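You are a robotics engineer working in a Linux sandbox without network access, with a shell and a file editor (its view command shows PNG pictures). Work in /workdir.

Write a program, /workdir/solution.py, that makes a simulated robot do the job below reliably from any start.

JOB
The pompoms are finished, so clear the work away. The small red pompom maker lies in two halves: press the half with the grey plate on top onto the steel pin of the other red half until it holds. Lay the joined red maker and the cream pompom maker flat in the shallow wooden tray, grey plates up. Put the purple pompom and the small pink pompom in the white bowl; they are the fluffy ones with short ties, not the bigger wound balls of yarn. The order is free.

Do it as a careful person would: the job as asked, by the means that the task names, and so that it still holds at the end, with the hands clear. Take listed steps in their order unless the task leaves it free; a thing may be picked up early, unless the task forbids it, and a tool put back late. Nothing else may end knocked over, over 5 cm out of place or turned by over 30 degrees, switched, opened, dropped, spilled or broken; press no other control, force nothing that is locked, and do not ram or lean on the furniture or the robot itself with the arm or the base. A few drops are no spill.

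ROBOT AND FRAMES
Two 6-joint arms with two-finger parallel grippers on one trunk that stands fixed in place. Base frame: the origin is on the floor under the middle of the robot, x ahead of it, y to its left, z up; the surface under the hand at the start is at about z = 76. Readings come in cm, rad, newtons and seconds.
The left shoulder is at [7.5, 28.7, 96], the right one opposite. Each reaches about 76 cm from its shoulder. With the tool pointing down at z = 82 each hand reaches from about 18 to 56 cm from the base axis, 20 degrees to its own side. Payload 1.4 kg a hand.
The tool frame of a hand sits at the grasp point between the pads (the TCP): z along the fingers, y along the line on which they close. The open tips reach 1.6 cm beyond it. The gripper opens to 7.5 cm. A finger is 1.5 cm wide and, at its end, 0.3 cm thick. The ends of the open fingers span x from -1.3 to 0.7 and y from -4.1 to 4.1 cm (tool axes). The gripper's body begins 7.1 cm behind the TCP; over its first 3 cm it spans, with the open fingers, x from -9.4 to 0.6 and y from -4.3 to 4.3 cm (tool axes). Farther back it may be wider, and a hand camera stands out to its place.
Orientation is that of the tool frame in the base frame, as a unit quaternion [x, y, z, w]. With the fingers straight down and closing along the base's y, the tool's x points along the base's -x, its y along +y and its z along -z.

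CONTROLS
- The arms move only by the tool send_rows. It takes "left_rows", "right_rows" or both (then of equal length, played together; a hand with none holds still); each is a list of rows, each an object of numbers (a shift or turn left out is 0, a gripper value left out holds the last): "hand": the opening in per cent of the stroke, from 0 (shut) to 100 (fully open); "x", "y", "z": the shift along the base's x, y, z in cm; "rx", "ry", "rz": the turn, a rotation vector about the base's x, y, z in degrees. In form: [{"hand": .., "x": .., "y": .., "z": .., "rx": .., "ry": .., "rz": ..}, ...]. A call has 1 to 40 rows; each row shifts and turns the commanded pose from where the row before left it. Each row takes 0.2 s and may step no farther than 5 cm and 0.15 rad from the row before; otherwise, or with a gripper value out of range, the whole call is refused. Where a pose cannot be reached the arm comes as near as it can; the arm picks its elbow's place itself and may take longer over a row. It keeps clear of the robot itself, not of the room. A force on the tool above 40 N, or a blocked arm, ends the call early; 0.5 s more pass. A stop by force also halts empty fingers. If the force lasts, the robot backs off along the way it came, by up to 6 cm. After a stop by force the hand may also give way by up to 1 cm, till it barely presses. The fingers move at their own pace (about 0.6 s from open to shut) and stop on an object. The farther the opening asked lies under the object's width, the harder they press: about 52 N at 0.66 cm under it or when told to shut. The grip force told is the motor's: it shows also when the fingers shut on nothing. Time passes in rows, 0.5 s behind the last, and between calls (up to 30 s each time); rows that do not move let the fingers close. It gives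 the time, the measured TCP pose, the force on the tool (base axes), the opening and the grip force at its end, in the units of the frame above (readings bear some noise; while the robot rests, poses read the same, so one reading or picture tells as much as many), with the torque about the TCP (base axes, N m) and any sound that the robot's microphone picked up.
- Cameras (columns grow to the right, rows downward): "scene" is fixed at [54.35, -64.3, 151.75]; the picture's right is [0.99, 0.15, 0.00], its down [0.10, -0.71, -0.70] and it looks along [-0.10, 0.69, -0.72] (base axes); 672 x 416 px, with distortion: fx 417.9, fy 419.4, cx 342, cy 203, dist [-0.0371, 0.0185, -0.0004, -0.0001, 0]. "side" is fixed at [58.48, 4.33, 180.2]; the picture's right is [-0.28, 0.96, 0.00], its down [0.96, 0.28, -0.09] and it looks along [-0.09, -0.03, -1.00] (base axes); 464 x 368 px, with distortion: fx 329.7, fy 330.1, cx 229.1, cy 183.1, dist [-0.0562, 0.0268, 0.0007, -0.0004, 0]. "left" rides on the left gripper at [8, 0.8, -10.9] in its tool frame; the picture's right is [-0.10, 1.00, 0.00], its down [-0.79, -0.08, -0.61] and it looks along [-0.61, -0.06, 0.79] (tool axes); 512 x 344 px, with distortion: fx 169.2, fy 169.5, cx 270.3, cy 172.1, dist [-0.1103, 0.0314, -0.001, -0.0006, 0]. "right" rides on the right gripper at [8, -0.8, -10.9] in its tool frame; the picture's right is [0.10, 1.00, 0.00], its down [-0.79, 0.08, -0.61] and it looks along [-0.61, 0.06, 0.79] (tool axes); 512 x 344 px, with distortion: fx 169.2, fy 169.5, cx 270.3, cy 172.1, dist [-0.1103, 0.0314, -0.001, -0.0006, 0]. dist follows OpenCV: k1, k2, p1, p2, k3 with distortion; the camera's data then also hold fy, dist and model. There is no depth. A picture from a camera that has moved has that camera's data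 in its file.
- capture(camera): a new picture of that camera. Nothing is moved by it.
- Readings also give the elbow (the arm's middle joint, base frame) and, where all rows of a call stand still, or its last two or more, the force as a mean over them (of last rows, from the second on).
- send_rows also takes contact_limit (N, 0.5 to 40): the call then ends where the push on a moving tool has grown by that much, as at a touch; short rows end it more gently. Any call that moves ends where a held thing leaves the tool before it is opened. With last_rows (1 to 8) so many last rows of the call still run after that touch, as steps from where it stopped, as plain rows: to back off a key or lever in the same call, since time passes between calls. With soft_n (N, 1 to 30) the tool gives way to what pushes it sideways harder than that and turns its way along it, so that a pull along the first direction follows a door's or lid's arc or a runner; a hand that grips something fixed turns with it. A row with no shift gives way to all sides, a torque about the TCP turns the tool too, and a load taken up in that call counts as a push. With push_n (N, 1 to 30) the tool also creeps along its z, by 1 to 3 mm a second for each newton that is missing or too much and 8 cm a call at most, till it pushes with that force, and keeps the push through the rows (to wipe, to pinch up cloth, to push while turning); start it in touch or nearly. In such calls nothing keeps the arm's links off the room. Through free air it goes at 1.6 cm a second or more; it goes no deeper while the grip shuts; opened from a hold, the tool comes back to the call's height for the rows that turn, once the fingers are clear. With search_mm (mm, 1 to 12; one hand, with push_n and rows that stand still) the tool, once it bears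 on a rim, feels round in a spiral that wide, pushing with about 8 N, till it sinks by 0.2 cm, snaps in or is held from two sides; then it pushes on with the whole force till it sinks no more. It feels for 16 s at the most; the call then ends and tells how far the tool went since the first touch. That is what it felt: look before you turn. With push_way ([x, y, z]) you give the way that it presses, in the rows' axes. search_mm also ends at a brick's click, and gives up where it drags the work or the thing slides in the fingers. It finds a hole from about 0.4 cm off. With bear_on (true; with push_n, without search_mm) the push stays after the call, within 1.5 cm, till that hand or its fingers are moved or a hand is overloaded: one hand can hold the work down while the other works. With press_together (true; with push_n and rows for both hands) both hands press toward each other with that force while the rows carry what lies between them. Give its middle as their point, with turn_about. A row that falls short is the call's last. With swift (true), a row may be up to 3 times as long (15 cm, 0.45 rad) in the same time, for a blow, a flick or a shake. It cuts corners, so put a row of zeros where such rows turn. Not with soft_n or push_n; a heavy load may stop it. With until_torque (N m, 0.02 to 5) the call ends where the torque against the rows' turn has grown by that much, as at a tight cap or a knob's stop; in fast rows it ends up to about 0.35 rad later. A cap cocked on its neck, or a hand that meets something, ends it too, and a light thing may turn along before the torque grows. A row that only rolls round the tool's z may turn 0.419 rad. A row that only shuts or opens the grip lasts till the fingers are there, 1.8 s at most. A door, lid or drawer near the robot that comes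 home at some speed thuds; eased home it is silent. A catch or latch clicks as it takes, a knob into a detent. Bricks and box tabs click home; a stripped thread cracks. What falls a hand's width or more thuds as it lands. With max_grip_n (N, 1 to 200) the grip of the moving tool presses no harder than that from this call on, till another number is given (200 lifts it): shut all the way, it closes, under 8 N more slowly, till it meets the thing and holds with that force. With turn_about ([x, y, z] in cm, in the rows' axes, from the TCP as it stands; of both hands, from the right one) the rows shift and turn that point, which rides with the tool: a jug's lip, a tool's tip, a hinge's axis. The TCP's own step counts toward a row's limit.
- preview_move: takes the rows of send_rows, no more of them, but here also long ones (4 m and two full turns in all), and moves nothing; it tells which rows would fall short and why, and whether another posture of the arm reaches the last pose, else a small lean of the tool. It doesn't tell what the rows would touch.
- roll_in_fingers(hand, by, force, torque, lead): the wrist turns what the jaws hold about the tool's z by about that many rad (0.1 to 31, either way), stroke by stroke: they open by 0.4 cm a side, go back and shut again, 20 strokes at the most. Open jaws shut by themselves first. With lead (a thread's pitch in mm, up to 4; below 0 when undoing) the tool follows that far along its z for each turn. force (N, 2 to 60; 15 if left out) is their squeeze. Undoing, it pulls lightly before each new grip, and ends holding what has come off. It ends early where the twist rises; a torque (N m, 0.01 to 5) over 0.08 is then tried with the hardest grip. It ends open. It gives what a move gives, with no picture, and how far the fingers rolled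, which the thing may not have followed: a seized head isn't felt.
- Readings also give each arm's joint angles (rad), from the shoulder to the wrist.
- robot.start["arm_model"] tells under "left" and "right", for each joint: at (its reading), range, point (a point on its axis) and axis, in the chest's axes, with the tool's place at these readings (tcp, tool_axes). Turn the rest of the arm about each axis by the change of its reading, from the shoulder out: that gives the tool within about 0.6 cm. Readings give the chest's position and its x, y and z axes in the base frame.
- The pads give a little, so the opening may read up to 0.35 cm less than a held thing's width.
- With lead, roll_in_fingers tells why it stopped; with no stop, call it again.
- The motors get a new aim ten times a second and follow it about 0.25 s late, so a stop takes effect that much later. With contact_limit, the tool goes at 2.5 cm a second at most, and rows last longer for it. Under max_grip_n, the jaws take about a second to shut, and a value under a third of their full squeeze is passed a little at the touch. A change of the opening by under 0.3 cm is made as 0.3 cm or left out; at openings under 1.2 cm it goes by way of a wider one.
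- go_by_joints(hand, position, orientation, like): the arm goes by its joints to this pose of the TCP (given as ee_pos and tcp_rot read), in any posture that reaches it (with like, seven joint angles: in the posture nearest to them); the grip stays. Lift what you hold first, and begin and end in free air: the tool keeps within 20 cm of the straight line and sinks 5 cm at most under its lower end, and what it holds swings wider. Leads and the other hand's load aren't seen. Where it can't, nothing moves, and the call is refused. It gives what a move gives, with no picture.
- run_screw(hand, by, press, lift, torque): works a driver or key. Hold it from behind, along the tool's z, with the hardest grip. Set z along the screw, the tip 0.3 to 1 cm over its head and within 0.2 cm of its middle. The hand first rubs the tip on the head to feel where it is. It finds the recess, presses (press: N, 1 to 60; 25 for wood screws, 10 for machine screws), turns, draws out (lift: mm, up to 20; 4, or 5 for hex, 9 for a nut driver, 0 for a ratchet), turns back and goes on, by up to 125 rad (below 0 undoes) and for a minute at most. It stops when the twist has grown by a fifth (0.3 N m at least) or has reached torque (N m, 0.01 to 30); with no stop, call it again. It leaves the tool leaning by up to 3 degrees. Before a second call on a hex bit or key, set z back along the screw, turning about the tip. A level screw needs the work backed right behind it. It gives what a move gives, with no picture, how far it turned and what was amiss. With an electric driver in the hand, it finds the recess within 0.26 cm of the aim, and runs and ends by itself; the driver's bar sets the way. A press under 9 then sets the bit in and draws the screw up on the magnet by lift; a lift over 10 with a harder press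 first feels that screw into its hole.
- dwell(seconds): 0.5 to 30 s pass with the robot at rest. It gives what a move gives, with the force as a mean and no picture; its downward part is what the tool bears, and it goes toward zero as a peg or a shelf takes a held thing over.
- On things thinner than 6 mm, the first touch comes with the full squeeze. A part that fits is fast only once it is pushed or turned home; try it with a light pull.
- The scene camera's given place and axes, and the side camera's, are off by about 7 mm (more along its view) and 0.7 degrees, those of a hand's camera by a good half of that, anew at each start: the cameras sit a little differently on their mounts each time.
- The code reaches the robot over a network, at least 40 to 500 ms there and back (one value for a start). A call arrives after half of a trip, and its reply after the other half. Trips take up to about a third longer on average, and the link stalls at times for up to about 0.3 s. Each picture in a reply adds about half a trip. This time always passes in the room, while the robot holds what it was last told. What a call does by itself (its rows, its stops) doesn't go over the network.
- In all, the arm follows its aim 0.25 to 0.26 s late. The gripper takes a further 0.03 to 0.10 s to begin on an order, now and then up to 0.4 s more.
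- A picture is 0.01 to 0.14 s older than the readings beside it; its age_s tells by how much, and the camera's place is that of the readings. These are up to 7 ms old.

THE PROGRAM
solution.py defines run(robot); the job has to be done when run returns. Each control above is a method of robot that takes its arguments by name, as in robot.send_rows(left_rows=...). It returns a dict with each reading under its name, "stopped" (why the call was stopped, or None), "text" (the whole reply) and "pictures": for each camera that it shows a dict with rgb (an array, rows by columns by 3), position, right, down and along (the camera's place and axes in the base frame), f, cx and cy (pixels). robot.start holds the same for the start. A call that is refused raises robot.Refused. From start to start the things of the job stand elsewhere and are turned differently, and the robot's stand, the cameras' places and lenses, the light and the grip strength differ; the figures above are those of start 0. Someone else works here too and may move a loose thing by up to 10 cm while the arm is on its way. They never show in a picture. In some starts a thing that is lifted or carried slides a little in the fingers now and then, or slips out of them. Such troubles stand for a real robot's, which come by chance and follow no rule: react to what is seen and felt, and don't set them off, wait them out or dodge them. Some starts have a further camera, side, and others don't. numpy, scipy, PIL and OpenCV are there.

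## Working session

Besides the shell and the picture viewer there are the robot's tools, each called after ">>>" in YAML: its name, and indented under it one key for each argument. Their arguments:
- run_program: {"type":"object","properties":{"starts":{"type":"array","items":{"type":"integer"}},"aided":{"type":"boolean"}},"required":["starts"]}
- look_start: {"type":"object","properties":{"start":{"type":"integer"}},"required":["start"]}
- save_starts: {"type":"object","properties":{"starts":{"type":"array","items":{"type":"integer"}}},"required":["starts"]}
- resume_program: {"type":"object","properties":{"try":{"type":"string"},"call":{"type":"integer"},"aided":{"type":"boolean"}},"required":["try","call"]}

Start 0 reads:
time_s: 0.0
left_ee_pos: [26.14, 8.36, 101.93]
left_tcp_rot: [0.002, 1.0, -0.002, 0.005]
left_contact_force: [0.8, 0.5, -0.3]
left_torque: [0.01, 0.01, 0.0]
left_grip_width: 7.5
left_grip_force: 0.1
left_joint angles: [0.724, 0.215, 0.0, 1.428, 1.489, 1.576, 0.723]
left_elbow: [11.68, 24.9, 121.81]
right_ee_pos: [29.03, -16.15, 101.93]
right_tcp_rot: [-0.003, 1.0, 0.004, -0.002]
right_contact_force: [-0.3, 0.1, -0.3]
right_torque: [0.02, 0.0, 0.02]
right_grip_width: 7.5
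right_grip_force: 0.0
right_joint angles: [0.464, 0.145, 0.0, 1.513, 1.484, 1.562, 0.459]
right_elbow: [11.2, -27.4, 122.11]
chest position: [0.0, 0.01, 95.99]
chest axes: [[1.0, -0.0002, 0.0], [0.0002, 1.0, 0.0], [0.0, 0.0, 1.0]]
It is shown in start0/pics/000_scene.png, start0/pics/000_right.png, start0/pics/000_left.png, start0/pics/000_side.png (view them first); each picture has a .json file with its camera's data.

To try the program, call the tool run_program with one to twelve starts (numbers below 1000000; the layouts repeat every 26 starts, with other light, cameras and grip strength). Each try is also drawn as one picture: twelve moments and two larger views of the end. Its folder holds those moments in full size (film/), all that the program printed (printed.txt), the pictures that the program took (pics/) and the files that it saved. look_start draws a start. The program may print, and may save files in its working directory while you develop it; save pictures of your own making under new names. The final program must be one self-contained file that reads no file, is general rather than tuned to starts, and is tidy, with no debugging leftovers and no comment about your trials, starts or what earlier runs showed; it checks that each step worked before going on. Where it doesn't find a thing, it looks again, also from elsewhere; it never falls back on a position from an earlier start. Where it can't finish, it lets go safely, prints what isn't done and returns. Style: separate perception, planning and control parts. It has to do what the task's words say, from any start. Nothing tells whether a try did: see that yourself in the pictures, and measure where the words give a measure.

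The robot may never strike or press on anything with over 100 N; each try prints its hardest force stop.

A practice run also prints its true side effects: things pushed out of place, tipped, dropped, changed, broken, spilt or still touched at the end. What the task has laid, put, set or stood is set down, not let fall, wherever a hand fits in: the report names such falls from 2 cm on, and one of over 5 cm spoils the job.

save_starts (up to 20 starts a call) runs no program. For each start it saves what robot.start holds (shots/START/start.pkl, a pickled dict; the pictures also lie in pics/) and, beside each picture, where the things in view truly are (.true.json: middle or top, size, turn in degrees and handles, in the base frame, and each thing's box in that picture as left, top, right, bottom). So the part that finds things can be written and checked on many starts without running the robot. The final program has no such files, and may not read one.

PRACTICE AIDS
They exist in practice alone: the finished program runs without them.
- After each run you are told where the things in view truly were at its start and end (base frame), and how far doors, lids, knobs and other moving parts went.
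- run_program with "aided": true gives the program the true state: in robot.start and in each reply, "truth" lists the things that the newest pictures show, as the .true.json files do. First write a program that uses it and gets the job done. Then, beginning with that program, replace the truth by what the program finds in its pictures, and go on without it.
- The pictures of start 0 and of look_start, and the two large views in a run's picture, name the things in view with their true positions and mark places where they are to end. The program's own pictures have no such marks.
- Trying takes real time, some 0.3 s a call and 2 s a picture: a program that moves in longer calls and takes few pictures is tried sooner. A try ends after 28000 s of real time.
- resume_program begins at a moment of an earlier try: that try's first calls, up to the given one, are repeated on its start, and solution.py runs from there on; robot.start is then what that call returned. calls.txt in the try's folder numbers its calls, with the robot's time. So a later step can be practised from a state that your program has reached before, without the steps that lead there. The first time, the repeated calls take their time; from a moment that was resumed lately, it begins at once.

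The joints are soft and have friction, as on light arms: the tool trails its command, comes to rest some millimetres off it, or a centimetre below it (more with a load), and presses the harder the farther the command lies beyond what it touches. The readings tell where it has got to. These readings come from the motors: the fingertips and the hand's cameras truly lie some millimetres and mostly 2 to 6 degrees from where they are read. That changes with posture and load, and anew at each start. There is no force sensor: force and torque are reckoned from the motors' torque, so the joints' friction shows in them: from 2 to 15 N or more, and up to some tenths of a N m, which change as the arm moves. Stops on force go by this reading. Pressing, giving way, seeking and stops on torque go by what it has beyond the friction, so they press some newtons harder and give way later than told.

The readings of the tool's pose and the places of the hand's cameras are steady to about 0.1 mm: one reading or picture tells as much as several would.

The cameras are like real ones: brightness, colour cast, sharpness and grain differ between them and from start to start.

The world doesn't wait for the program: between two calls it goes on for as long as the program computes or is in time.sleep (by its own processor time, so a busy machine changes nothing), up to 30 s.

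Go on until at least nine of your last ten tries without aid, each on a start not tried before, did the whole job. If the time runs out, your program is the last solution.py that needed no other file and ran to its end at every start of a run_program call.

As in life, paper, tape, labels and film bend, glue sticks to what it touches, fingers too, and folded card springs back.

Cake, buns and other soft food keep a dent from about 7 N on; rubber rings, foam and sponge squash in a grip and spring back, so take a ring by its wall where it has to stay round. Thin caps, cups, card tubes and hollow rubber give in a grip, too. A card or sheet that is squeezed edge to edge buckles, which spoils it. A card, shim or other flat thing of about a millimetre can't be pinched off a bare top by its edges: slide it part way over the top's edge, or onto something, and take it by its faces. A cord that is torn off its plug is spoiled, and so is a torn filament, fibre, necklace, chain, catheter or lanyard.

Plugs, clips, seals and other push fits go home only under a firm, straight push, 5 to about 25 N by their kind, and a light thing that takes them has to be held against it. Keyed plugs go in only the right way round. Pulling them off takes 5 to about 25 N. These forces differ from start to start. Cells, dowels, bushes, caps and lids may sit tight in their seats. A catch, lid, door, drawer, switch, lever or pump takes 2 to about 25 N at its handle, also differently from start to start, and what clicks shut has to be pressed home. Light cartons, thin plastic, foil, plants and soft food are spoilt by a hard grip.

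```bash
cd /workdir; ls -laR . | head -50; nproc; free -g; python3 -c "import sys,numpy,scipy,cv2,PIL;print(sys.version,numpy.__version__,scipy.__version__,cv2.__version__,PIL.__version__)"; pip list 2>/dev/null
```

```text
.:
total 16
drwxr-xr-x  4 agent agent 4096 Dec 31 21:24 .
drwxr-xr-x 22 root  root  4096 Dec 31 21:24 ..
drwxr-xr-x  2 agent agent 4096 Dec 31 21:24 pics
drwxr-xr-x  3 agent agent 4096 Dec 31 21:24 start0

./pics:
total 8
drwxr-xr-x 2 agent agent 4096 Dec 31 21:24 .
drwxr-xr-x 4 agent agent 4096 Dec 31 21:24 ..

./start0:
total 12
drwxr-xr-x 3 agent agent 4096 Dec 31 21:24 .
drwxr-xr-x 4 agent agent 4096 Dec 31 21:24 ..
drwxr-xr-x 2 agent agent 4096 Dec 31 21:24 pics

./start0/pics:
total 1204
drwxr-xr-x 2 agent agent   4096 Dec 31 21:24 .
drwxr-xr-x 3 agent agent   4096 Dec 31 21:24 ..
-rw-r--r-- 1 agent agent    275 Jan  1  1970 000_left.json
-rw-r--r-- 1 agent agent 263222 Jan  1  1970 000_left.png
-rw-r--r-- 1 agent agent    276 Jan  1  1970 000_right.json
-rw-r--r-- 1 agent agent 221094 Jan  1  1970 000_right.png
-rw-r--r-- 1 agent agent    275 Jan  1  1970 000_scene.json
-rw-r--r-- 1 agent agent 410170 Jan  1  1970 000_scene.png
-rw-r--r-- 1 agent agent    270 Jan  1  1970 000_side.json
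-rw-r--r-- 1 agent agent 306265 Jan  1  1970 000_side.png
2
               total        used        free      shared  buff/cache   available
Mem:               3           0           3           0           0           3
Swap:              0           0           0
3.13.15 (main, Aug  5 2026, 12:25:43) [GCC 15.3.0] 2.3.5 1.16.1 4.12.0 12.3.0
```

View /workdir/start0/pics/000_scene.png

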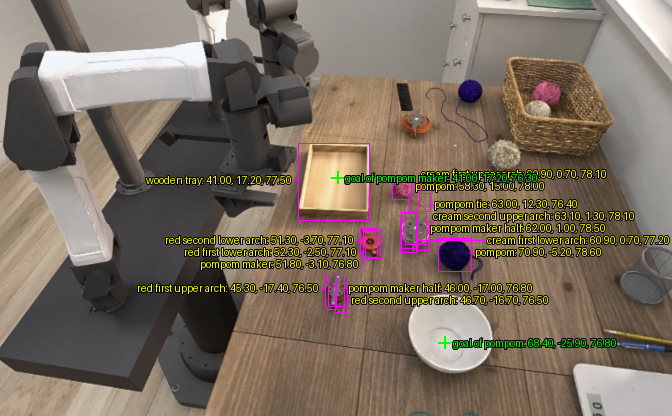

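View /workdir/start0/pics/000_right.png

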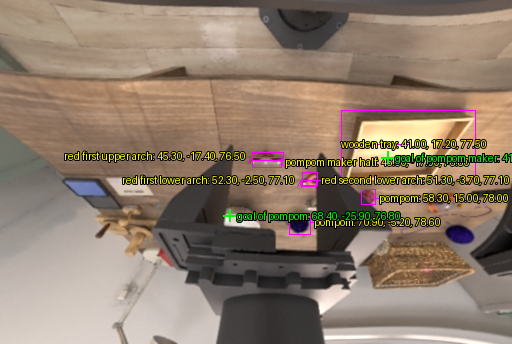

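View /workdir/start0/pics/000_left.png

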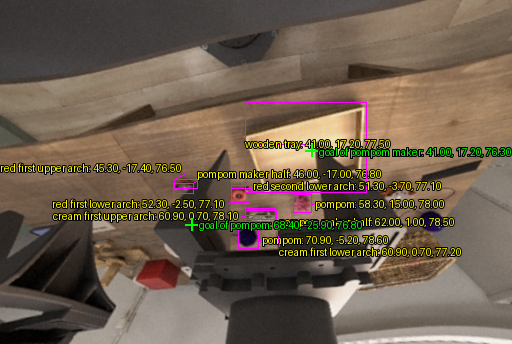

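View /workdir/start0/pics/000_side.png

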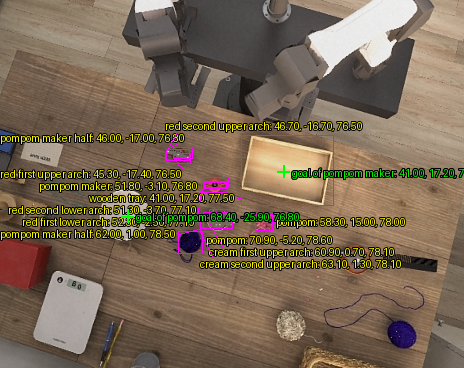

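>>> save_starts:
  starts: [0,1,2,3,4,5,6,7,8,9,10,11,12,13,14,15,16,17,18,19]

```text
shots/0: start.pkl, pics/000_scene.true.json, pics/000_right.true.json, pics/000_left.true.json, pics/000_side.true.json
shots/1: start.pkl, pics/000_scene.true.json, pics/000_right.true.json, pics/000_left.true.json, pics/000_side.true.json
shots/2: start.pkl, pics/000_scene.true.json, pics/000_right.true.json, pics/000_left.true.json, pics/000_side.true.json
shots/3: start.pkl, pics/000_scene.true.json, pics/000_right.true.json, pics/000_left.true.json, pics/000_side.true.json
shots/4: start.pkl, pics/000_scene.true.json, pics/000_right.true.json, pics/000_left.true.json, pics/000_side.true.json
shots/5: start.pkl, pics/000_scene.true.json, pics/000_right.true.json, pics/000_left.true.json, pics/000_side.true.json
shots/6: start.pkl, pics/000_scene.true.json, pics/000_right.true.json, pics/000_left.true.json, pics/000_side.true.json
shots/7: start.pkl, pics/000_scene.true.json, pics/000_right.true.json, pics/000_left.true.json, pics/000_side.true.json
shots/8: start.pkl, pics/000_scene.true.json, pics/000_right.true.json, pics/000_left.true.json, pics/000_side.true.json
shots/9: start.pkl, pics/000_scene.true.json, pics/000_right.true.json, pics/000_left.true.json, pics/000_side.true.json
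shots/10: start.pkl, pics/000_scene.true.json, pics/000_right.true.json, pics/000_left.true.json, pics/000_side.true.json
shots/11: start.pkl, pics/000_scene.true.json, pics/000_right.true.json, pics/000_left.true.json, pics/000_side.true.json
shots/12: start.pkl, pics/000_scene.true.json, pics/000_right.true.json, pics/000_left.true.json, pics/000_side.true.json
shots/13: start.pkl, pics/000_scene.true.json, pics/000_right.true.json, pics/000_left.true.json, pics/000_side.true.json
shots/14: start.pkl, pics/000_scene.true.json, pics/000_right.true.json, pics/000_left.true.json, pics/000_side.true.json
shots/15: start.pkl, pics/000_scene.true.json, pics/000_right.true.json, pics/000_left.true.json, pics/000_side.true.json
shots/16: start.pkl, pics/000_scene.true.json, pics/000_right.true.json, pics/000_left.true.json, pics/000_side.true.json
shots/17: start.pkl, pics/000_scene.true.json, pics/000_right.true.json, pics/000_left.true.json, pics/000_side.true.json
shots/18: start.pkl, pics/000_scene.true.json, pics/000_right.true.json, pics/000_left.true.json, pics/000_side.true.json
shots/19: start.pkl, pics/000_scene.true.json, pics/000_right.true.json, pics/000_left.true.json, pics/000_side.true.json
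```

```bash
cd /workdir; cat start0/pics/*.json; ls -R shots | head -40
```

```text
{"position": [17.99, 9.04, 112.68], "right": [0.0994, 0.9951, -0.0033], "down": [0.7805, -0.076, 0.6206], "along": [0.6172, -0.0643, -0.7842], "f": 169.2, "cx": 270.3, "cy": 172.1, "fy": 169.5, "dist": [-0.1103, 0.0314, -0.001, -0.0006, 0], "model": "radial", "age_s": 0.119}{"position": [21.01, -17.09, 112.88], "right": [-0.1041, 0.9945, 0.0065], "down": [0.7884, 0.0785, 0.6101], "along": [0.6062, 0.0686, -0.7922], "f": 169.2, "cx": 270.3, "cy": 172.1, "fy": 169.5, "dist": [-0.1103, 0.0314, -0.001, -0.0006, 0], "model": "radial", "age_s": 0.121}{"position": [54.35, -64.3, 151.75], "right": [0.9894, 0.1454, 0.0], "down": [0.1044, -0.7102, -0.6962], "along": [-0.1013, 0.6888, -0.7178], "f": 417.9, "cx": 342.0, "cy": 203.0, "fy": 419.4, "dist": [-0.0371, 0.0185, -0.0004, -0.0001, 0], "model": "radial", "age_s": 0.132}{"position": [58.48, 4.33, 180.2], "right": [-0.283, 0.9591, 0.0], "down": [0.9552, 0.2818, -0.09], "along": [-0.0864, -0.0255, -0.9959], "f": 329.7, "cx": 229.1, "cy": 183.1, "fy": 330.1, "dist": [-0.0562, 0.0268, 0.0007, -0.0004, 0], "model": "radial", "age_s": 0.108}shots:
0
1
10
11
12
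13
14
15
16
17
18
19
2
3
4
5
6
7
8
9

shots/0:
pics
start.pkl

shots/0/pics:
000_left.json
000_left.png
000_left.true.json
000_right.json
000_right.png
000_right.true.json
000_scene.json
000_scene.png
000_scene.true.json
000_side.json
000_side.png
000_side.true.json
```

>>> save_starts:
  starts: [20,21,22,23,24,25,26,27,28,29,30,31,32,33,34,35,36,37,38,39]

```text
shots/20: start.pkl, pics/000_scene.true.json, pics/000_right.true.json, pics/000_left.true.json, pics/000_side.true.json
shots/21: start.pkl, pics/000_scene.true.json, pics/000_right.true.json, pics/000_left.true.json, pics/000_side.true.json
shots/22: start.pkl, pics/000_scene.true.json, pics/000_right.true.json, pics/000_left.true.json, pics/000_side.true.json
shots/23: start.pkl, pics/000_scene.true.json, pics/000_right.true.json, pics/000_left.true.json, pics/000_side.true.json
shots/24: start.pkl, pics/000_scene.true.json, pics/000_right.true.json, pics/000_left.true.json, pics/000_side.true.json
shots/25: start.pkl, pics/000_scene.true.json, pics/000_right.true.json, pics/000_left.true.json, pics/000_side.true.json
shots/26: start.pkl, pics/000_scene.true.json, pics/000_right.true.json, pics/000_left.true.json, pics/000_side.true.json
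shots/27: start.pkl, pics/000_scene.true.json, pics/000_right.true.json, pics/000_left.true.json, pics/000_side.true.json
shots/28: start.pkl, pics/000_scene.true.json, pics/000_right.true.json, pics/000_left.true.json, pics/000_side.true.json
shots/29: start.pkl, pics/000_scene.true.json, pics/000_right.true.json, pics/000_left.true.json, pics/000_side.true.json
shots/30: start.pkl, pics/000_scene.true.json, pics/000_right.true.json, pics/000_left.true.json, pics/000_side.true.json
shots/31: start.pkl, pics/000_scene.true.json, pics/000_right.true.json, pics/000_left.true.json, pics/000_side.true.json
shots/32: start.pkl, pics/000_scene.true.json, pics/000_right.true.json, pics/000_left.true.json, pics/000_side.true.json
shots/33: start.pkl, pics/000_scene.true.json, pics/000_right.true.json, pics/000_left.true.json, pics/000_side.true.json
shots/34: start.pkl, pics/000_scene.true.json, pics/000_right.true.json, pics/000_left.true.json, pics/000_side.true.json
shots/35: start.pkl, pics/000_scene.true.json, pics/000_right.true.json, pics/000_left.true.json, pics/000_side.true.json
shots/36: start.pkl, pics/000_scene.true.json, pics/000_right.true.json, pics/000_left.true.json, pics/000_side.true.json
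shots/37: start.pkl, pics/000_scene.true.json, pics/000_right.true.json, pics/000_left.true.json, pics/000_side.true.json
shots/38: start.pkl, pics/000_scene.true.json, pics/000_right.true.json, pics/000_left.true.json, pics/000_side.true.json
shots/39: start.pkl, pics/000_scene.true.json, pics/000_right.true.json, pics/000_left.true.json, pics/000_side.true.json
```

```bash
cd /workdir; cat shots/0/pics/000_scene.true.json; echo; python3 -c "
import pickle
s=pickle.load(open('shots/0/start.pkl','rb'))
for k,v in s.items():
    if k=='pictures':
        for c,p in v.items(): print(c,{a:(b if a!='rgb' else b.shape) for a,b in p.items()})
    else: print(k,repr(v))
"
```

```text
{"time_s": 0.0, "things": [{"name": "pompom maker", "centre": [51.8, -3.1, 76.8], "size": [7.6, 3.3, 1.6], "yaw": 114.0, "tilt": 0, "foot_top_z": [76.0, 77.6], "box": [365, 230, 377, 258]}, {"name": "wooden tray", "top": [41.0, 17.2, 76.3], "size": [24.4, 15.4], "yaw": 95.0}, {"name": "pompom", "centre": [70.9, -5.2, 78.6], "corners": [[73.9, -4.3, 78.6], [70.0, -1.9, 78.8], [67.6, -4.4, 79.1], [72.2, -8.2, 77.9]], "top_z": 81.6, "box": [438, 238, 471, 271]}, {"name": "bowl", "top": [68.4, -25.9, 76.8], "size": [5.4, 5.4], "yaw": 67.0}, {"name": "pompom", "centre": [58.3, 15.0, 78.0], "corners": [[60.2, 16.5, 77.5], [57.3, 17.1, 78.0], [56.1, 14.1, 77.5], [59.3, 12.7, 78.0]], "top_z": 80.0, "box": [392, 179, 411, 199]}, {"name": "pompom maker half", "centre": [46.0, -17.0, 76.8], "size": [7.6, 3.3, 1.6], "yaw": -90.0, "tilt": 0, "foot_top_z": [76.0, 77.6], "box": [328, 275, 344, 306]}, {"name": "wooden tray", "centre": [41.0, 17.2, 77.5], "size": [26.0, 17.0, 3.0], "yaw": 95.0, "tilt": 0, "foot_top_z": [76.0, 79.0], "box": [298, 143, 369, 220]}, {"name": "red first upper arch", "centre": [45.3, -17.4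, 76.5], "handles": [[44.0, -15.9, 76.5]], "moves": "turns", "axis": [0.0, 0.0, 1.0], "pivot": [46.0, -20.3, 76.5], "now": 0.0, "shut_open": [0.0, 180.0], "box": [325, 273, 336, 309]}, {"name": "red second upper arch", "centre": [46.7, -16.7, 76.5], "handles": [[48.0, -18.2, 76.5]], "moves": "turns", "axis": [0.0, 0.0, 1.0], "pivot": [46.0, -13.8, 76.5], "now": 0.0, "shut_open": [0.0, 180.0], "box": [335, 283, 347, 312]}, {"name": "red second lower arch", "centre": [51.3, -3.7, 77.1], "handles": [[49.5, -2.9, 77.1]], "moves": "turns", "axis": [0.0, 0.0, 1.0], "pivot": [53.1, -6.1, 77.1], "now": 0.0, "shut_open": [0.0, 180.0], "box": [360, 228, 377, 257]}, {"name": "red first lower arch", "centre": [52.3, -2.5, 77.1], "handles": [[54.1, -3.3, 77.1]], "moves": "turns", "axis": [0.0, 0.0, 1.0], "pivot": [50.5, -0.2, 77.1], "now": 0.0, "shut_open": [0.0, 180.0], "box": [363, 229, 380, 258]}, {"name": "cream first upper arch", "centre": [60.9, 0.7, 78.1], "handles": [[59.1, 2.6, 78.1]], "moves": "turns", "axis": [0.0, 0.0, 1.0], "pivot": [62.0, -3.3, 78.1], "now": 0.0, "shut_open": [0.0, 180.0], "box": [401, 212, 417, 248]}, {"name": "pompom maker half", "centre": [62.0, 1.0, 78.5], "size": [9.6, 4.8, 1.6], "yaw": -90.0, "tilt": 0, "foot_top_z": [77.7, 79.3], "box": [405, 213, 426, 244]}, {"name": "cream first lower arch", "centre": [60.9, 0.7, 77.2], "handles": [[59.1, 2.6, 77.1]], "moves": "turns", "axis": [0.0, 0.0, 1.0], "pivot": [62.0, -3.3, 77.1], "now": 0.0, "shut_open": [0.0, 180.0], "box": [400, 217, 416, 252]}, {"name": "cream second upper arch", "centre": [63.1, 1.3, 78.1], "handles": [[64.9, -0.7, 78.1]], "moves": "turns", "axis": [0.0, 0.0, 1.0], "pivot": [62.0, 5.2, 78.1], "now": 0.0, "shut_open": [0.0, 180.0], "box": [416, 221, 429, 250]}, {"name": "pompom tie",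 "centre": [63.0, 12.3, 76.4], "corners": [[66.0, 10.2, 76.2], [60.3, 14.5, 77.6], [60.3, 14.5, 77.6], [66.0, 10.2, 76.2]], "top_z": 77.6, "box": [409, 193, 430, 211]}]}
stopped None
text 'time_s: 0.0\nleft_ee_pos: [26.14, 8.36, 101.93]\nleft_tcp_rot: [0.002, 1.0, -0.002, 0.005]\nleft_contact_force: [0.8, 0.5, -0.3]\nleft_torque: [0.01, 0.01, 0.0]\nleft_grip_width: 7.5\nleft_grip_force: 0.1\nleft_joint angles: [0.724, 0.215, 0.0, 1.428, 1.489, 1.576, 0.723]\nleft_elbow: [11.68, 24.9, 121.81]\nright_ee_pos: [29.03, -16.15, 101.93]\nright_tcp_rot: [-0.003, 1.0, 0.004, -0.002]\nright_contact_force: [-0.3, 0.1, -0.3]\nright_torque: [0.02, 0.0, 0.02]\nright_grip_width: 7.5\nright_grip_force: 0.0\nright_joint angles: [0.464, 0.145, 0.0, 1.513, 1.484, 1.562, 0.459]\nright_elbow: [11.2, -27.4, 122.11]\nchest position: [0.0, 0.01, 95.99]\nchest axes: [[1.0, -0.0002, 0.0], [0.0002, 1.0, 0.0], [0.0, 0.0, 1.0]]'
time_s 0.0
left_ee_pos [26.14, 8.36, 101.93]
left_tcp_rot [0.002, 1.0, -0.002, 0.005]
left_contact_force [0.8, 0.5, -0.3]
left_torque [0.01, 0.01, 0.0]
left_grip_width 7.5
left_grip_force 0.1
left_joint angles [0.724, 0.215, 0.0, 1.428, 1.489, 1.576, 0.723]
left_elbow [11.68, 24.9, 121.81]
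right_ee_pos [29.03, -16.15, 101.93]
right_tcp_rot [-0.003, 1.0, 0.004, -0.002]
right_contact_force [-0.3, 0.1, -0.3]
right_torque [0.02, 0.0, 0.02]
right_grip_width 7.5
right_grip_force 0.0
right_joint angles [0.464, 0.145, 0.0, 1.513, 1.484, 1.562, 0.459]
right_elbow [11.2, -27.4, 122.11]
chest position [0.0, 0.01, 95.99]
chest axes [[1.0, -0.0002, 0.0], [0.0002, 1.0, 0.0], [0.0, 0.0, 1.0]]
scene {'position': array([ 54.35, -64.3 , 151.75]), 'right': array([0.9894, 0.1454, 0.    ]), 'down': array([ 0.1044, -0.7102, -0.6962]), 'along': array([-0.1013,  0.6888, -0.7178]), 'f': 417.9, 'cx': 342.0, 'cy': 203.0, 'fy': 419.4, 'dist': array([-0.0371,  0.0185, -0.0004, -0.0001,  0.    ]), 'model': 'radial', 'age_s': 0.132, 'rgb': (416, 672, 3)}
right {'position': array([ 21.01, -17.09, 112.88]), 'right': array([-0.1041,  0.9945,  0.0065]), 'down': array([0.7884, 0.0785, 0.6101]), 'along': array([ 0.6062,  0.0686, -0.7922]), 'f': 169.2, 'cx': 270.3, 'cy': 172.1, 'fy': 169.5, 'dist': array([-0.1103,  0.0314, -0.001 , -0.0006,  0.    ]), 'model': 'radial', 'age_s': 0.121, 'rgb': (344, 512, 3)}
left {'position': array([ 17.99,   9.04, 112.68]), 'right': array([ 0.0994,  0.9951, -0.0033]), 'down': array([ 0.7805, -0.076 ,  0.6206]), 'along': array([ 0.6172, -0.0643, -0.7842]), 'f': 169.2, 'cx': 270.3, 'cy': 172.1, 'fy': 169.5, 'dist': array([-0.1103,  0.0314, -0.001 , -0.0006,  0.    ]), 'model': 'radial', 'age_s': 0.119, 'rgb': (344, 512, 3)}
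side {'position': array([ 58.48,   4.33, 180.2 ]), 'right': array([-0.283 ,  0.9591,  0.    ]), 'down': array([ 0.9552,  0.2818, -0.09  ]), 'along': array([-0.0864, -0.0255, -0.9959]), 'f': 329.7, 'cx': 229.1, 'cy': 183.1, 'fy': 330.1, 'dist': array([-0.0562,  0.0268,  0.0007, -0.0004,  0.    ]), 'model': 'radial', 'age_s': 0.108, 'rgb': (368, 464, 3)}
arm_model {'left': {'at': [0.72518, 0.21485, 0.0, 1.42803, 1.48911, 1.57516, 0.72257], 'range': [[-2.58309, 3.01942], [-1.53589, 2.05949], [0.0, 0.0], [0.03491, 3.05433], [-1.53589, 1.53589], [0.03491, 3.10669], [-2.05949, 2.05949]], 'point': [[6.0, 30.0, -4.09], [7.5, 28.67, 0.0], [7.5, 28.67, 0.0], [11.71, 24.94, 25.79], [30.32, 8.45, 30.01], [33.33, 5.78, 22.65], [30.41, 8.39, 19.08]], 'axis': [[0.0, 0.0, -1.0], [0.6633, 0.7484, 0.0], [0.0, 0.0, 0.0], [0.6633, 0.7484, 0.0], [0.6633, 0.7484, 0.0], [0.7483, -0.6632, 0.0096], [-0.0101, 0.0031, 0.9999]], 'slides': [False, False, False, False, False, False, False], 'tcp': [26.14, 8.36, 5.94], 'tool_axes': [[-0.9999, 0.0025, -0.0101], [0.0026, 1.0, -0.0031], [0.0101, -0.0031, -0.9999]]}, 'right': {'at': [0.46426, 0.14486, 0.0, 1.51355, 1.48283, 1.56277, 0.45815], 'range': [[-2.58309, 3.01942], [-1.53589, 2.05949], [0.0, 0.0], [0.03491, 3.05433], [-1.53589, 1.53589], [0.03491, 3.10669], [-2.05949, 2.05949]], 'point': [[6.0, -30.0, -4.09], [7.79, -29.1, 0.0], [7.79, -29.1, 0.0], [11.2, -27.39, 26.12], [33.49, -16.23, 29.95], [37.02, -14.46, 22.56], [33.48, -16.21, 19.02]], 'axis': [[0.0, 0.0, 1.0], [-0.4477, 0.8942, 0.0], [0.0, 0.0, 0.0], [-0.4477, 0.8942, 0.0], [-0.4477, 0.8942, 0.0], [-0.8942, -0.4477, -0.0003], [-0.0034, 0.0074, -1.0]], 'slides': [False, False, False, False, False, False, False], 'tcp': [29.04, -16.14, 5.94], 'tool_axes': [[-1.0, -0.0061, 0.0033], [-0.0061,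 1.0, 0.0074], [-0.0034, 0.0074, -1.0]]}}
```

```bash
cd /workdir; mkdir -p v; python3 -c "
import cv2,numpy as np
for grp in range(4):
    ims=[]
    for s in range(grp*6,grp*6+6):
        im=cv2.imread(f'shots/{s}/pics/000_scene.png')
        im=cv2.resize(im,(672,416))
        cv2.putText(im,str(s),(5,25),0,0.8,(0,255,255),2)
        ims.append(im)
    cv2.imwrite(f'v/sc{grp}.png',np.vstack([np.hstack(ims[i:i+2]) for i in (0,2,4)]))
im=cv2.imread('shots/0/pics/000_scene.png')
cv2.imwrite('v/z.png',cv2.resize(im[130:390,280:520],None,fx=4,fy=4,interpolation=cv2.INTER_CUBIC))
"
python3 -c "
import pickle,json
for s in range(40):
    st=pickle.load(open(f'/workdir/shots/{s}/start.pkl','rb'))
    print(s,list(st['pictures']),[(p['rgb'].shape[:2],p['f']) for p in st['pictures'].values()],st['pictures']['scene']['position'],st['left_ee_pos'],st['right_ee_pos'])
"
```

```text
0 ['scene', 'right', 'left', 'side'] [((416, 672), 417.9), ((344, 512), 169.2), ((344, 512), 169.2), ((368, 464), 329.7)] [ 54.35 -64.3  151.75] [26.14, 8.36, 101.93] [29.03, -16.15, 101.93]
1 ['scene', 'right', 'left', 'side'] [((416, 672), 443.6), ((344, 512), 169.2), ((344, 512), 169.2), ((368, 464), 301.6)] [ 72.62 -52.72 167.42] [25.25, 10.09, 101.94] [24.99, -47.29, 101.71]
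2 ['scene', 'right', 'left', 'side'] [((416, 672), 438.8), ((344, 512), 169.2), ((344, 512), 169.2), ((368, 464), 473.6)] [ 63.32  42.93 163.38] [26.71, 6.12, 102.02] [27.59, -18.72, 101.9]
3 ['scene', 'right', 'left', 'side'] [((416, 672), 410.4), ((344, 512), 169.2), ((344, 512), 169.2), ((368, 464), 342.6)] [ 84.99 -45.62 157.99] [24.95, 10.79, 101.95] [29.82, -14.78, 101.94]
4 ['scene', 'right', 'left', 'side'] [((416, 672), 541.4), ((344, 512), 169.2), ((344, 512), 169.2), ((368, 464), 372.9)] [ 81.26 -63.7  154.52] [29.48, 15.8, 101.92] [27.81, -43.86, 101.72]
5 ['scene', 'right', 'left', 'side'] [((416, 672), 536.3), ((344, 512), 169.2), ((344, 512), 169.2), ((368, 464), 364.0)] [ 44.58 -83.96 112.02] [25.74, 9.25, 101.94] [26.27, -7.64, 101.98]
6 ['scene', 'right', 'left', 'side'] [((416, 672), 541.4), ((344, 512), 169.2), ((344, 512), 169.2), ((368, 464), 373.1)] [ 78.8  -64.46 191.29] [29.91, 15.1, 101.91] [25.94, -8.71, 101.9]
7 ['scene', 'right', 'left', 'side'] [((416, 672), 541.4), ((344, 512), 169.2), ((344, 512), 169.2), ((368, 464), 336.1)] [ 86.72 -88.15 170.63] [25.96, 8.6, 101.83] [29.62, -14.87, 101.9]
8 ['scene', 'right', 'left', 'side'] [((416, 672), 454.7), ((344, 512), 169.2), ((344, 512), 169.2), ((368, 464), 308.3)] [ 34.56 -49.92 164.72] [25.81, 9.11, 101.94] [25.13, -10.69, 101.88]
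9 ['scene', 'right', 'left', 'side'] [((416, 672), 405.4), ((344, 512), 169.2), ((344, 512), 169.2), ((368, 464), 384.6)] [ 68.85 -52.31 165.19] [26.48, 45.68, 101.64] [29.84, -14.77, 101.92]
10 ['scene', 'right', 'left', 'side'] [((416, 672), 455.4), ((344, 512), 169.2), ((344, 512), 169.2), ((368, 464), 384.7)] [ 79.42  52.14 160.03] [25.74, 8.69, 101.95] [29.74, -14.79, 101.92]
11 ['scene', 'right', 'left', 'side'] [((416, 672), 460.2), ((344, 512), 169.2), ((344, 512), 169.2), ((368, 464), 305.9)] [ 80.97 -48.78 166.25] [28.91, 16.44, 101.93] [26.68, -45.62, 101.84]
12 ['scene', 'right', 'left', 'side'] [((416, 672), 531.3), ((344, 512), 169.2), ((344, 512), 169.2), ((368, 464), 321.7)] [120.77  21.04 141.07] [26.03, 8.62, 101.95] [30.17, -14.99, 102.24]
13 ['scene', 'right', 'left', 'side'] [((416, 672), 466.8), ((344, 512), 169.2), ((344, 512), 169.2), ((368, 464), 473.6)] [ 59.2  -60.43 151.07] [25.76, 8.6, 102.0] [25.09, -11.0, 101.94]
14 ['scene', 'right', 'left', 'side'] [((416, 672), 541.4), ((344, 512), 169.2), ((344, 512), 169.2), ((368, 464), 367.8)] [115.8   83.82 154.  ] [29.74, 14.73, 101.96] [25.27, -10.5, 101.87]
15 ['scene', 'right', 'left', 'side'] [((416, 672), 541.4), ((344, 512), 169.2), ((344, 512), 169.2), ((368, 464), 348.4)] [ 81.38 -73.56 142.47] [30.12, 14.15, 101.98] [26.36, -45.95, 101.69]
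16 ['scene', 'right', 'left', 'side'] [((416, 672), 421.2), ((344, 512), 169.2), ((344, 512), 169.2), ((368, 464), 363.6)] [ 80.72 -53.16 147.71] [29.77, 14.82, 101.94] [30.01, -14.68, 101.97]
17 ['scene', 'right', 'left', 'side'] [((416, 672), 417.9), ((344, 512), 169.2), ((344, 512), 169.2), ((368, 464), 473.6)] [ 79.72  47.06 166.11] [27.77, 18.38, 101.89] [26.82, -5.61, 102.01]
18 ['scene', 'right', 'left', 'side'] [((416, 672), 433.2), ((344, 512), 169.2), ((344, 512), 169.2), ((368, 464), 376.3)] [ 67.82 -49.73 161.18] [29.99, 14.53, 102.01] [25.59, -9.57, 101.95]
19 ['scene', 'right', 'left', 'side'] [((416, 672), 408.5), ((344, 512), 169.2), ((344, 512), 169.2), ((368, 464), 429.9)] [ 81.07 -39.06 164.33] [25.25, 10.75, 101.9] [25.89, -9.0, 101.97]
20 ['scene', 'right', 'left', 'side'] [((416, 672), 445.3), ((344, 512), 169.2), ((344, 512), 169.2), ((368, 464), 473.6)] [ 62.17  47.37 167.14] [25.71, 9.43, 101.91] [28.29, -17.61, 101.95]
21 ['scene', 'right', 'left', 'side'] [((416, 672), 541.4), ((344, 512), 169.2), ((344, 512), 169.2), ((368, 464), 382.2)] [ 84.52  75.9  190.42] [30.24, 13.89, 101.96] [30.12, -15.11, 102.28]
22 ['scene', 'right', 'left', 'side'] [((416, 672), 527.7), ((344, 512), 169.2), ((344, 512), 169.2), ((368, 464), 336.0)] [ 67.71 -80.79 143.06] [26.85, 5.31, 101.98] [24.2, -48.58, 101.72]
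23 ['scene', 'right', 'left', 'side'] [((416, 672), 442.2), ((344, 512), 169.2), ((344, 512), 169.2), ((368, 464), 473.6)] [ 90.3   39.53 160.82] [25.94, 8.22, 101.99] [30.01, -14.35, 101.94]
24 ['scene', 'right', 'left', 'side'] [((416, 672), 408.0), ((344, 512), 169.2), ((344, 512), 169.2), ((368, 464), 361.1)] [ 71.72 -47.82 162.34] [25.76, 9.31, 101.91] [24.99, -11.11, 101.86]
25 ['scene', 'right', 'left', 'side'] [((416, 672), 541.4), ((344, 512), 169.2), ((344, 512), 169.2), ((368, 464), 318.6)] [ 94.91 -69.15 161.2 ] [27.59, 18.71, 101.88] [26.75, -5.82, 101.96]
26 ['scene', 'right', 'left', 'side'] [((416, 672), 541.4), ((344, 512), 169.2), ((344, 512), 169.2), ((368, 464), 350.2)] [ 46.54  93.91 172.49] [25.86, 9.03, 102.0] [30.09, -14.31, 101.96]
27 ['scene', 'right', 'left', 'side'] [((416, 672), 541.4), ((344, 512), 169.2), ((344, 512), 169.2), ((368, 464), 318.2)] [ 56.75 -85.06 139.31] [25.96, 8.77, 101.94] [24.98, -47.32, 101.69]
28 ['scene', 'right', 'left', 'side'] [((416, 672), 451.7), ((344, 512), 169.2), ((344, 512), 169.2), ((368, 464), 336.1)] [ 50.2  -65.56 151.19] [26.18, 8.03, 101.97] [27.51, -18.81, 101.92]
29 ['scene', 'right', 'left', 'side'] [((416, 672), 480.8), ((344, 512), 169.2), ((344, 512), 169.2), ((368, 464), 425.3)] [ 75.77 -75.18 127.33] [26.26, 7.95, 101.97] [28.76, -16.71, 101.92]
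30 ['scene', 'right', 'left', 'side'] [((416, 672), 541.4), ((344, 512), 169.2), ((344, 512), 169.2), ((368, 464), 332.9)] [114.51  24.19 150.78] [28.81, 16.65, 101.94] [25.24, -10.25, 101.98]
31 ['scene', 'right', 'left', 'side'] [((416, 672), 448.3), ((344, 512), 169.2), ((344, 512), 169.2), ((368, 464), 366.4)] [ 41.34  88.98 139.95] [25.03, 10.62, 101.99] [25.02, -10.71, 101.98]
32 ['scene', 'right', 'left', 'side'] [((416, 672), 406.0), ((344, 512), 169.2), ((344, 512), 169.2), ((368, 464), 311.8)] [ 69.88 -48.51 161.02] [30.24, 13.77, 101.97] [24.86, -11.04, 101.94]
33 ['scene', 'right', 'left', 'side'] [((416, 672), 445.7), ((344, 512), 169.2), ((344, 512), 169.2), ((368, 464), 386.4)] [ 78.81  46.18 168.34] [25.95, 9.2, 101.57] [24.75, -48.15, 101.8]
34 ['scene', 'right', 'left', 'side'] [((416, 672), 428.7), ((344, 512), 169.2), ((344, 512), 169.2), ((368, 464), 363.4)] [ 56.32 -65.23 151.39] [25.75, 9.41, 101.9] [25.14, -10.73, 101.88]
35 ['scene', 'right', 'left', 'side'] [((416, 672), 457.2), ((344, 512), 169.2), ((344, 512), 169.2), ((368, 464), 302.3)] [ 90.78  44.47 169.88] [26.49, 45.7, 101.63] [25.61, -9.68, 101.89]
36 ['scene', 'right', 'left', 'side'] [((416, 672), 539.9), ((344, 512), 169.2), ((344, 512), 169.2), ((368, 464), 378.5)] [ 60.7  -79.94 150.83] [25.62, 9.33, 101.94] [26.05, -46.3, 101.78]
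37 ['scene', 'right', 'left', 'side'] [((416, 672), 541.4), ((344, 512), 169.2), ((344, 512), 169.2), ((368, 464), 369.8)] [101.94 -48.23 199.86] [25.3, 10.54, 101.85] [26.66, -45.67, 101.78]
38 ['scene', 'right', 'left', 'side'] [((416, 672), 512.0), ((344, 512), 169.2), ((344, 512), 169.2), ((368, 464), 411.0)] [111.76   0.82 156.68] [25.42, 10.25, 101.94] [28.61, -16.97, 101.91]
39 ['scene', 'right', 'left', 'side'] [((416, 672), 465.2), ((344, 512), 169.2), ((344, 512), 169.2), ((368, 464), 382.9)] [ 70.29 -39.96 164.73] [30.43, 13.58, 101.97] [25.46, -10.21, 101.96]
```

View /workdir/v/z.png

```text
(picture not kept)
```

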